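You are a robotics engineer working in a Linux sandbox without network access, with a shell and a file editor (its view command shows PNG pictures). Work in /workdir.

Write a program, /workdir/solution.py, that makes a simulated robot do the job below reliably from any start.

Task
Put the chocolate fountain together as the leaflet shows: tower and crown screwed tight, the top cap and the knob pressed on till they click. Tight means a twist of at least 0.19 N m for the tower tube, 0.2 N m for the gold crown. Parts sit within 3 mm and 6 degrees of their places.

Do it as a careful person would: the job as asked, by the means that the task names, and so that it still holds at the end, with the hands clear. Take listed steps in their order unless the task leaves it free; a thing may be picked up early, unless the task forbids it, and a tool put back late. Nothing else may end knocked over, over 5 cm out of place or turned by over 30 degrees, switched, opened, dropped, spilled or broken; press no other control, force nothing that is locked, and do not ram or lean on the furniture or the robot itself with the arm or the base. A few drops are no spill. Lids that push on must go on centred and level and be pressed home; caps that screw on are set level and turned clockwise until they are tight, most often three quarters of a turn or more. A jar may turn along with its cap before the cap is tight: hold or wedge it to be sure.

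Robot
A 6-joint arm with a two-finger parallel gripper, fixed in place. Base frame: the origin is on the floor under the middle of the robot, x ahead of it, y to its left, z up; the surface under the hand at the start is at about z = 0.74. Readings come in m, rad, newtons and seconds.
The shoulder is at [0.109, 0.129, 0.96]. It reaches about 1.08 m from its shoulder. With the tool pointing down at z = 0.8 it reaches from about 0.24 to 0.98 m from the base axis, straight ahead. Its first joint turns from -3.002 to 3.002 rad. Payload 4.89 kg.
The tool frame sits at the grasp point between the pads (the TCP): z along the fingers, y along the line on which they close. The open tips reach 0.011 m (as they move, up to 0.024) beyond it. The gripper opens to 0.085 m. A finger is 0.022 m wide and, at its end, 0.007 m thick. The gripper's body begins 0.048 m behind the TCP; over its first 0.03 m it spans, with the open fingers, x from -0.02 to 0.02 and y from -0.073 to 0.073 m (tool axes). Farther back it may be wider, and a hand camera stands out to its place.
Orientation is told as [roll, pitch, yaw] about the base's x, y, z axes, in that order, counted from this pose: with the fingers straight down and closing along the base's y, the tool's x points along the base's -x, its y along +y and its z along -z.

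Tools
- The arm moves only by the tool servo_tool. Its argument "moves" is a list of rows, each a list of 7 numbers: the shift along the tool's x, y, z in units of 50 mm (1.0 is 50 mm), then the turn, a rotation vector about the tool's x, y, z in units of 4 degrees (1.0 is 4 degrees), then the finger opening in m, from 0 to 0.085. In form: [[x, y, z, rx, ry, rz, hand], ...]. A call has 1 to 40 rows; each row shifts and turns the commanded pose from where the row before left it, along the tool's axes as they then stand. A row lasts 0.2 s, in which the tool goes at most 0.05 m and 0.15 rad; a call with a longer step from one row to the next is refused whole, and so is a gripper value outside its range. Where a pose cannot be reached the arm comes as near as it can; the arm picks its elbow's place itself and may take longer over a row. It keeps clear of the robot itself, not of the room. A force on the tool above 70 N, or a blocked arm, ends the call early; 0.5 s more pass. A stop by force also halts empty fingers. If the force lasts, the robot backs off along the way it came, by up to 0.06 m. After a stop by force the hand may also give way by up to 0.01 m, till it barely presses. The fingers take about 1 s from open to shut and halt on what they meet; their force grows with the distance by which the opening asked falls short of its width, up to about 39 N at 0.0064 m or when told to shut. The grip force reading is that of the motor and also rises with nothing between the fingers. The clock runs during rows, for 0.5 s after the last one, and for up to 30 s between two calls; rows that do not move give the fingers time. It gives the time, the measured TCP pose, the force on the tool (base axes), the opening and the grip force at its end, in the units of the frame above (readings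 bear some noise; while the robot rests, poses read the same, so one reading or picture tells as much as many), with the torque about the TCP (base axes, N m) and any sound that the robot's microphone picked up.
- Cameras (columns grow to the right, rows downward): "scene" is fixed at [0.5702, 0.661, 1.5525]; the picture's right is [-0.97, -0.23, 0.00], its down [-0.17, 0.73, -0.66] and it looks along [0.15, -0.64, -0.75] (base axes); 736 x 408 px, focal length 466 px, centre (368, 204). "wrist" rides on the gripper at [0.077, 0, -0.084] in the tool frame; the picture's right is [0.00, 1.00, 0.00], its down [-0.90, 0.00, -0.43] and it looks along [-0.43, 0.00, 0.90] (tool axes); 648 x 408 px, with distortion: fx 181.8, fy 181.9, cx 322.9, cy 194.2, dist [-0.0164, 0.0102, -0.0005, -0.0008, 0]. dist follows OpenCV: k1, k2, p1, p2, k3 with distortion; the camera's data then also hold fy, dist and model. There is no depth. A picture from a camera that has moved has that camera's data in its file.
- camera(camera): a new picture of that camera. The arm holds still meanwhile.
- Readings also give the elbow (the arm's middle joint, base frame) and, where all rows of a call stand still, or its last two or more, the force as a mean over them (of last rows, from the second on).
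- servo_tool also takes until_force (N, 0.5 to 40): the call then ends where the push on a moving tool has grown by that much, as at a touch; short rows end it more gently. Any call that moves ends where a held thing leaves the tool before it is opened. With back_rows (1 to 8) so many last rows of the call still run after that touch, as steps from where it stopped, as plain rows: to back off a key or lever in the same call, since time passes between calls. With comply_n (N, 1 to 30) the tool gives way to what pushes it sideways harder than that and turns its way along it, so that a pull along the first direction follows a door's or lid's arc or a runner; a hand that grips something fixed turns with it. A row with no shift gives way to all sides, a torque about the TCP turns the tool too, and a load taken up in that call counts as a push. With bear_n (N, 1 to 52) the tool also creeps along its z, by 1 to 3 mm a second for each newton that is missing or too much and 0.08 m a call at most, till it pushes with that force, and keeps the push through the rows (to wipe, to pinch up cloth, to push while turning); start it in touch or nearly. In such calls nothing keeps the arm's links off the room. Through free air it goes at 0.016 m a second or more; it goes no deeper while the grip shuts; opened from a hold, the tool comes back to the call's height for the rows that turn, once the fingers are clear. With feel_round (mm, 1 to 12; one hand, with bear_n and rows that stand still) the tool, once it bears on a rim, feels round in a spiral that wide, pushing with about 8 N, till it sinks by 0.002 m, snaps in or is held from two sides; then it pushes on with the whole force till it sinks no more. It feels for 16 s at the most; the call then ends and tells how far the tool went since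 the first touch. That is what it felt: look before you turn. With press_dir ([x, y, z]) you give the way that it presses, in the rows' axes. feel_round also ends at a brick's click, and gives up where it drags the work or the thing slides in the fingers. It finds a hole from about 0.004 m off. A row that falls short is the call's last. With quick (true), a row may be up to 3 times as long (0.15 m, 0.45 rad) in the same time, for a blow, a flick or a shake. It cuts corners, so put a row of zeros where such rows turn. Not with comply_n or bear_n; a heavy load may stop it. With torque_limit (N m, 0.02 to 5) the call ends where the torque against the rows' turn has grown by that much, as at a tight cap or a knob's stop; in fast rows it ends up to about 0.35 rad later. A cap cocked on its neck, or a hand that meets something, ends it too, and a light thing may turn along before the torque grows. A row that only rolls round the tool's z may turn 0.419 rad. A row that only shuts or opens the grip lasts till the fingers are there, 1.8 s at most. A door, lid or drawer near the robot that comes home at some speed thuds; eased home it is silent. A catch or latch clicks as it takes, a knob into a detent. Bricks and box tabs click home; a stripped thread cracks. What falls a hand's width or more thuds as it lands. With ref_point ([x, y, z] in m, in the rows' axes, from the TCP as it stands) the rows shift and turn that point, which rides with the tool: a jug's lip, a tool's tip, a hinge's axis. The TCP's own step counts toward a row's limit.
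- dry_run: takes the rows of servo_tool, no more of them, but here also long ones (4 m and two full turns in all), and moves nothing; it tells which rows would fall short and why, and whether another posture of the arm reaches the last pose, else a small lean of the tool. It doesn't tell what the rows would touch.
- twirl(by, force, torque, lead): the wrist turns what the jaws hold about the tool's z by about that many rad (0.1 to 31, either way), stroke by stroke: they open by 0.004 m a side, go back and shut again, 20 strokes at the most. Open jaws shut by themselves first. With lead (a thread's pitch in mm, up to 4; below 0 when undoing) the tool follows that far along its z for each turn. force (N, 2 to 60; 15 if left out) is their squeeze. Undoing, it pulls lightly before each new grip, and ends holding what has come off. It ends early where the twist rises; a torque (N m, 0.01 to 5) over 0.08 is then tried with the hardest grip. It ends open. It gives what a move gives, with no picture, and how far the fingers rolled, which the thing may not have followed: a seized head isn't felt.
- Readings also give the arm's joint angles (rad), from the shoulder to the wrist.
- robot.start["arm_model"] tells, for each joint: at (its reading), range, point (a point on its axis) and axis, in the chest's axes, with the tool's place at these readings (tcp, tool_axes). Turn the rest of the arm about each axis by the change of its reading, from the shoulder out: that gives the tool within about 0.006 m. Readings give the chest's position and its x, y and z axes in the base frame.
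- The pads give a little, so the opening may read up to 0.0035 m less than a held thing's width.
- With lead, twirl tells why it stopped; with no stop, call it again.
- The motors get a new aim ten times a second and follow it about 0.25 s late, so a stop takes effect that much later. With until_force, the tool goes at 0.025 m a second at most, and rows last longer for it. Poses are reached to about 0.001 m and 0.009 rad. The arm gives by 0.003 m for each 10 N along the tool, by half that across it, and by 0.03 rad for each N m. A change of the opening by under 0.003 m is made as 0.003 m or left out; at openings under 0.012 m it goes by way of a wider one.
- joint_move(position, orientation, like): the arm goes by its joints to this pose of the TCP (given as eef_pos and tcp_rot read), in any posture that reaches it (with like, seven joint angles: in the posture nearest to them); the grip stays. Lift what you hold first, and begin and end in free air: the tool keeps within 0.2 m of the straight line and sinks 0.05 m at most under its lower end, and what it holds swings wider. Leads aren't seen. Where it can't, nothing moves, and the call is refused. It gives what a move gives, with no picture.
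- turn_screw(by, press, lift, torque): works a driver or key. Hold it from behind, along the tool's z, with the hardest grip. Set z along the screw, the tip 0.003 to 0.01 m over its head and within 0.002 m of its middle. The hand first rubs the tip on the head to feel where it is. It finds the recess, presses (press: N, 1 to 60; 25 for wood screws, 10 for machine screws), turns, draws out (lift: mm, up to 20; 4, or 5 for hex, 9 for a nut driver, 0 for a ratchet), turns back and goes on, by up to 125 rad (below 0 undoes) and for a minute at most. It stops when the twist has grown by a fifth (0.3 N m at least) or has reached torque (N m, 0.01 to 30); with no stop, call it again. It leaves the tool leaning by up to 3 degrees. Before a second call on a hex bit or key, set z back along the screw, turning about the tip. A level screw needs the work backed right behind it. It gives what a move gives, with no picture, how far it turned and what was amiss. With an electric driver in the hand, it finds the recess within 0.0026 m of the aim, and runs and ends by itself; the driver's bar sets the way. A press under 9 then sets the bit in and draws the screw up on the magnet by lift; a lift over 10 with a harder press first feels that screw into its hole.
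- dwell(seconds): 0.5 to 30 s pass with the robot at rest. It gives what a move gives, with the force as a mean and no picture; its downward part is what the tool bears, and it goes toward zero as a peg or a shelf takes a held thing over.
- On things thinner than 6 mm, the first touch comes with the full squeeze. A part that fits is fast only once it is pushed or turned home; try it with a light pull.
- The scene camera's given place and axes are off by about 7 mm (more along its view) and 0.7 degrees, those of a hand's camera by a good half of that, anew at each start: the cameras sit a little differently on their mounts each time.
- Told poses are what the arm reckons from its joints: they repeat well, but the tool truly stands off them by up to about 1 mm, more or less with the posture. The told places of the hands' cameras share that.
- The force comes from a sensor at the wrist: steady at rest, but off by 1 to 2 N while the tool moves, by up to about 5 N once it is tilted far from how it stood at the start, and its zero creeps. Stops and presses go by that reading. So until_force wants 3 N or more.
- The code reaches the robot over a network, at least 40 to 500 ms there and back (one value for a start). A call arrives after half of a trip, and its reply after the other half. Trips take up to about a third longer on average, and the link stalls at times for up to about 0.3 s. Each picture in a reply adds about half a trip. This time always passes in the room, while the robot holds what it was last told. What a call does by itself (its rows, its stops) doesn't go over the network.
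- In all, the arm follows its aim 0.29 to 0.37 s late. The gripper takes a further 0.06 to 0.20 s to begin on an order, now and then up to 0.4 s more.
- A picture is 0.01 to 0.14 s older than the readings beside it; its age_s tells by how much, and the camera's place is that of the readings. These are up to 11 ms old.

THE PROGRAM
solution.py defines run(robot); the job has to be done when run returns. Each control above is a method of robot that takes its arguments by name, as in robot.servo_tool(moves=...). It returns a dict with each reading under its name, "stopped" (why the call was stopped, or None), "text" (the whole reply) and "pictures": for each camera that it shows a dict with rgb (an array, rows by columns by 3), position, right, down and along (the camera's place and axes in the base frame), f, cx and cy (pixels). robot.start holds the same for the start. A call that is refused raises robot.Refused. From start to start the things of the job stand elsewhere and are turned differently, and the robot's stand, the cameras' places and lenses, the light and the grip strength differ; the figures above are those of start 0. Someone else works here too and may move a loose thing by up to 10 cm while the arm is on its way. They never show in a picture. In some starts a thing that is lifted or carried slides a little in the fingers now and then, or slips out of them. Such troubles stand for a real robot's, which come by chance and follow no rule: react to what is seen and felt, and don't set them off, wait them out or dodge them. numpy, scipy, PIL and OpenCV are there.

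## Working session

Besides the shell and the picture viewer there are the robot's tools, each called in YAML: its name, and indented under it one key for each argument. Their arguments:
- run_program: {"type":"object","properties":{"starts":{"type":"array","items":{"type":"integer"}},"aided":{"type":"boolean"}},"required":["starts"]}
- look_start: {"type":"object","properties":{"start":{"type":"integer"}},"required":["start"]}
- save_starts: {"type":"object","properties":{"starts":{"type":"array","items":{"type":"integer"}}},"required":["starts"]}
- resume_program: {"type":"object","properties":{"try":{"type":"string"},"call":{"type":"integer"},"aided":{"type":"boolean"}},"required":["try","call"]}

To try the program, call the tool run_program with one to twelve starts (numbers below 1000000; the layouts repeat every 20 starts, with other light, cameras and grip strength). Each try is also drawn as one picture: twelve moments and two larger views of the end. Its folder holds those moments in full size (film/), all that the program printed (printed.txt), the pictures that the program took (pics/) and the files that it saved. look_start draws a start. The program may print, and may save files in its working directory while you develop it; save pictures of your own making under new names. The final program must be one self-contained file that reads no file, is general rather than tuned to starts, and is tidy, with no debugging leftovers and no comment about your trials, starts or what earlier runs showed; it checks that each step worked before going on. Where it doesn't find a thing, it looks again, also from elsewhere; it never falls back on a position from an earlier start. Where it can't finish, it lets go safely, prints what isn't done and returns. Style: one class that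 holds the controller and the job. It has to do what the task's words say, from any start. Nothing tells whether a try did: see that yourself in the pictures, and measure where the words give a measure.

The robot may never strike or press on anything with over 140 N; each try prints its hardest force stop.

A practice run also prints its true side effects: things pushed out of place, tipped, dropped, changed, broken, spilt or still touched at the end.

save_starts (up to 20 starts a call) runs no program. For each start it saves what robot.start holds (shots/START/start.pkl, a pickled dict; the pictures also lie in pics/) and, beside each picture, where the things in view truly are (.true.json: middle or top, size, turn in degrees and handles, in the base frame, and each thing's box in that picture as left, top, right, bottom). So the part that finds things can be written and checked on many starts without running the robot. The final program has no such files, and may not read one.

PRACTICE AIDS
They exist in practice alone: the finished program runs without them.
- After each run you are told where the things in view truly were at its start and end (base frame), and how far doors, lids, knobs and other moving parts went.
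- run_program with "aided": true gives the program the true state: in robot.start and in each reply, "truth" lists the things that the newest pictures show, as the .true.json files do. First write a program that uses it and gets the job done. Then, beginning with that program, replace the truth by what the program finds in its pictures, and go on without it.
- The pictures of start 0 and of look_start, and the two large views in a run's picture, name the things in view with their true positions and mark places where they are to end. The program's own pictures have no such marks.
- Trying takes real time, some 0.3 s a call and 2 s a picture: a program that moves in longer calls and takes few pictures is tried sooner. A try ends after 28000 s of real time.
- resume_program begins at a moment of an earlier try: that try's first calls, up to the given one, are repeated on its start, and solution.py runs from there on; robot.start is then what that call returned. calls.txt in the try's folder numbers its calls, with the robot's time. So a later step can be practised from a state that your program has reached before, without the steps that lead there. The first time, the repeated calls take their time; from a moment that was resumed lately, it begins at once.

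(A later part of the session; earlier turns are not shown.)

```bash
cd /workdir && (nohup python3 dev/mix.py $(for j in 0 1 2 3 4 5 6 7 8 9 10 12 13 14 15 16 17 18 19; do echo 11,$j; done) > /tmp/mix11.txt 2>&1 &) ; awk 'length>120 && !/self.note/ {c++} END{print c}' dev/fountain.py; cat dev/ed.py; cat dev/see.py; grep -l "locate guard" runs/039_start71/*.pkl | head
```

```text
55
class Ed:
    def __init__(s,p='/workdir/dev/fountain.py'): s.p=p; s.s=open(p).read()
    def rep(s,a,b,c=1):
        assert s.s.count(a)>=1,a
        assert c==0 or s.s.count(a)==1,('many',a)
        s.s=s.s.replace(a,b)
    def between(s,a,b,new):
        i=s.s.index(a); j=s.s.index(b,i+1) if b else len(s.s)
        s.s=s.s[:i]+new+s.s[j:]
    def __enter__(s): return s
    def __exit__(s,t,*a):
        if t is None: open(s.p,'w').write(s.s)
# see.py RUN n1 n2 ... [-c kind] : saved views with believed things drawn
import sys; sys.path.insert(0,'/workdir/dev')
from off import *
a=sys.argv[1:]; focus=None; raw=False
if '-r' in a: a.remove('-r'); raw=True
if '-c' in a: i=a.index('-c'); focus=a[i+1]; del a[i:i+2]
ims=[]
for w in a:
    if 'start' in w: d='/workdir/runs/'+w; F=Fountain(Fake(int(w.split('start')[1]))); continue
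    v=loadview(F,d+'/v%03d.pkl'%int(w),False); B={k:thing(*b) for k,b in v.D['things'].items()}
    if v.D['held']: k,p,R=v.D['held']; B['held']=thing(k,F.pos+F.rot@p,F.rot@R)
    if focus: b=B.get(focus,B.get('held')); ims.append(label(crop(F,v,b,size=max(3.5*b.shape.reach*182/np.linalg.norm(middle(b)-F.eye(v)[0]),60),out=300,show=not raw),w+' '+v.tag))
    else: ims.append(label(draw(F,v,[] if raw else [b for k,b in B.items()],1),w+' '+v.tag))
sheet(ims,min(len(ims),5 if focus else 2))
runs/039_start71/v024.pkl
runs/039_start71/v025.pkl
runs/039_start71/v028.pkl
runs/039_start71/v029.pkl
```

```bash
cd /workdir && grep -l "guard" runs/039_start71/*.pkl | xargs -n1 basename | tr '\n' ' ' | head -c 10; python3 dev/see.py 039_start71 24 25 26 28 29 30 31 32 -c guard -r 2>&1 | tail -3
```

```text
v000.pkl v
```

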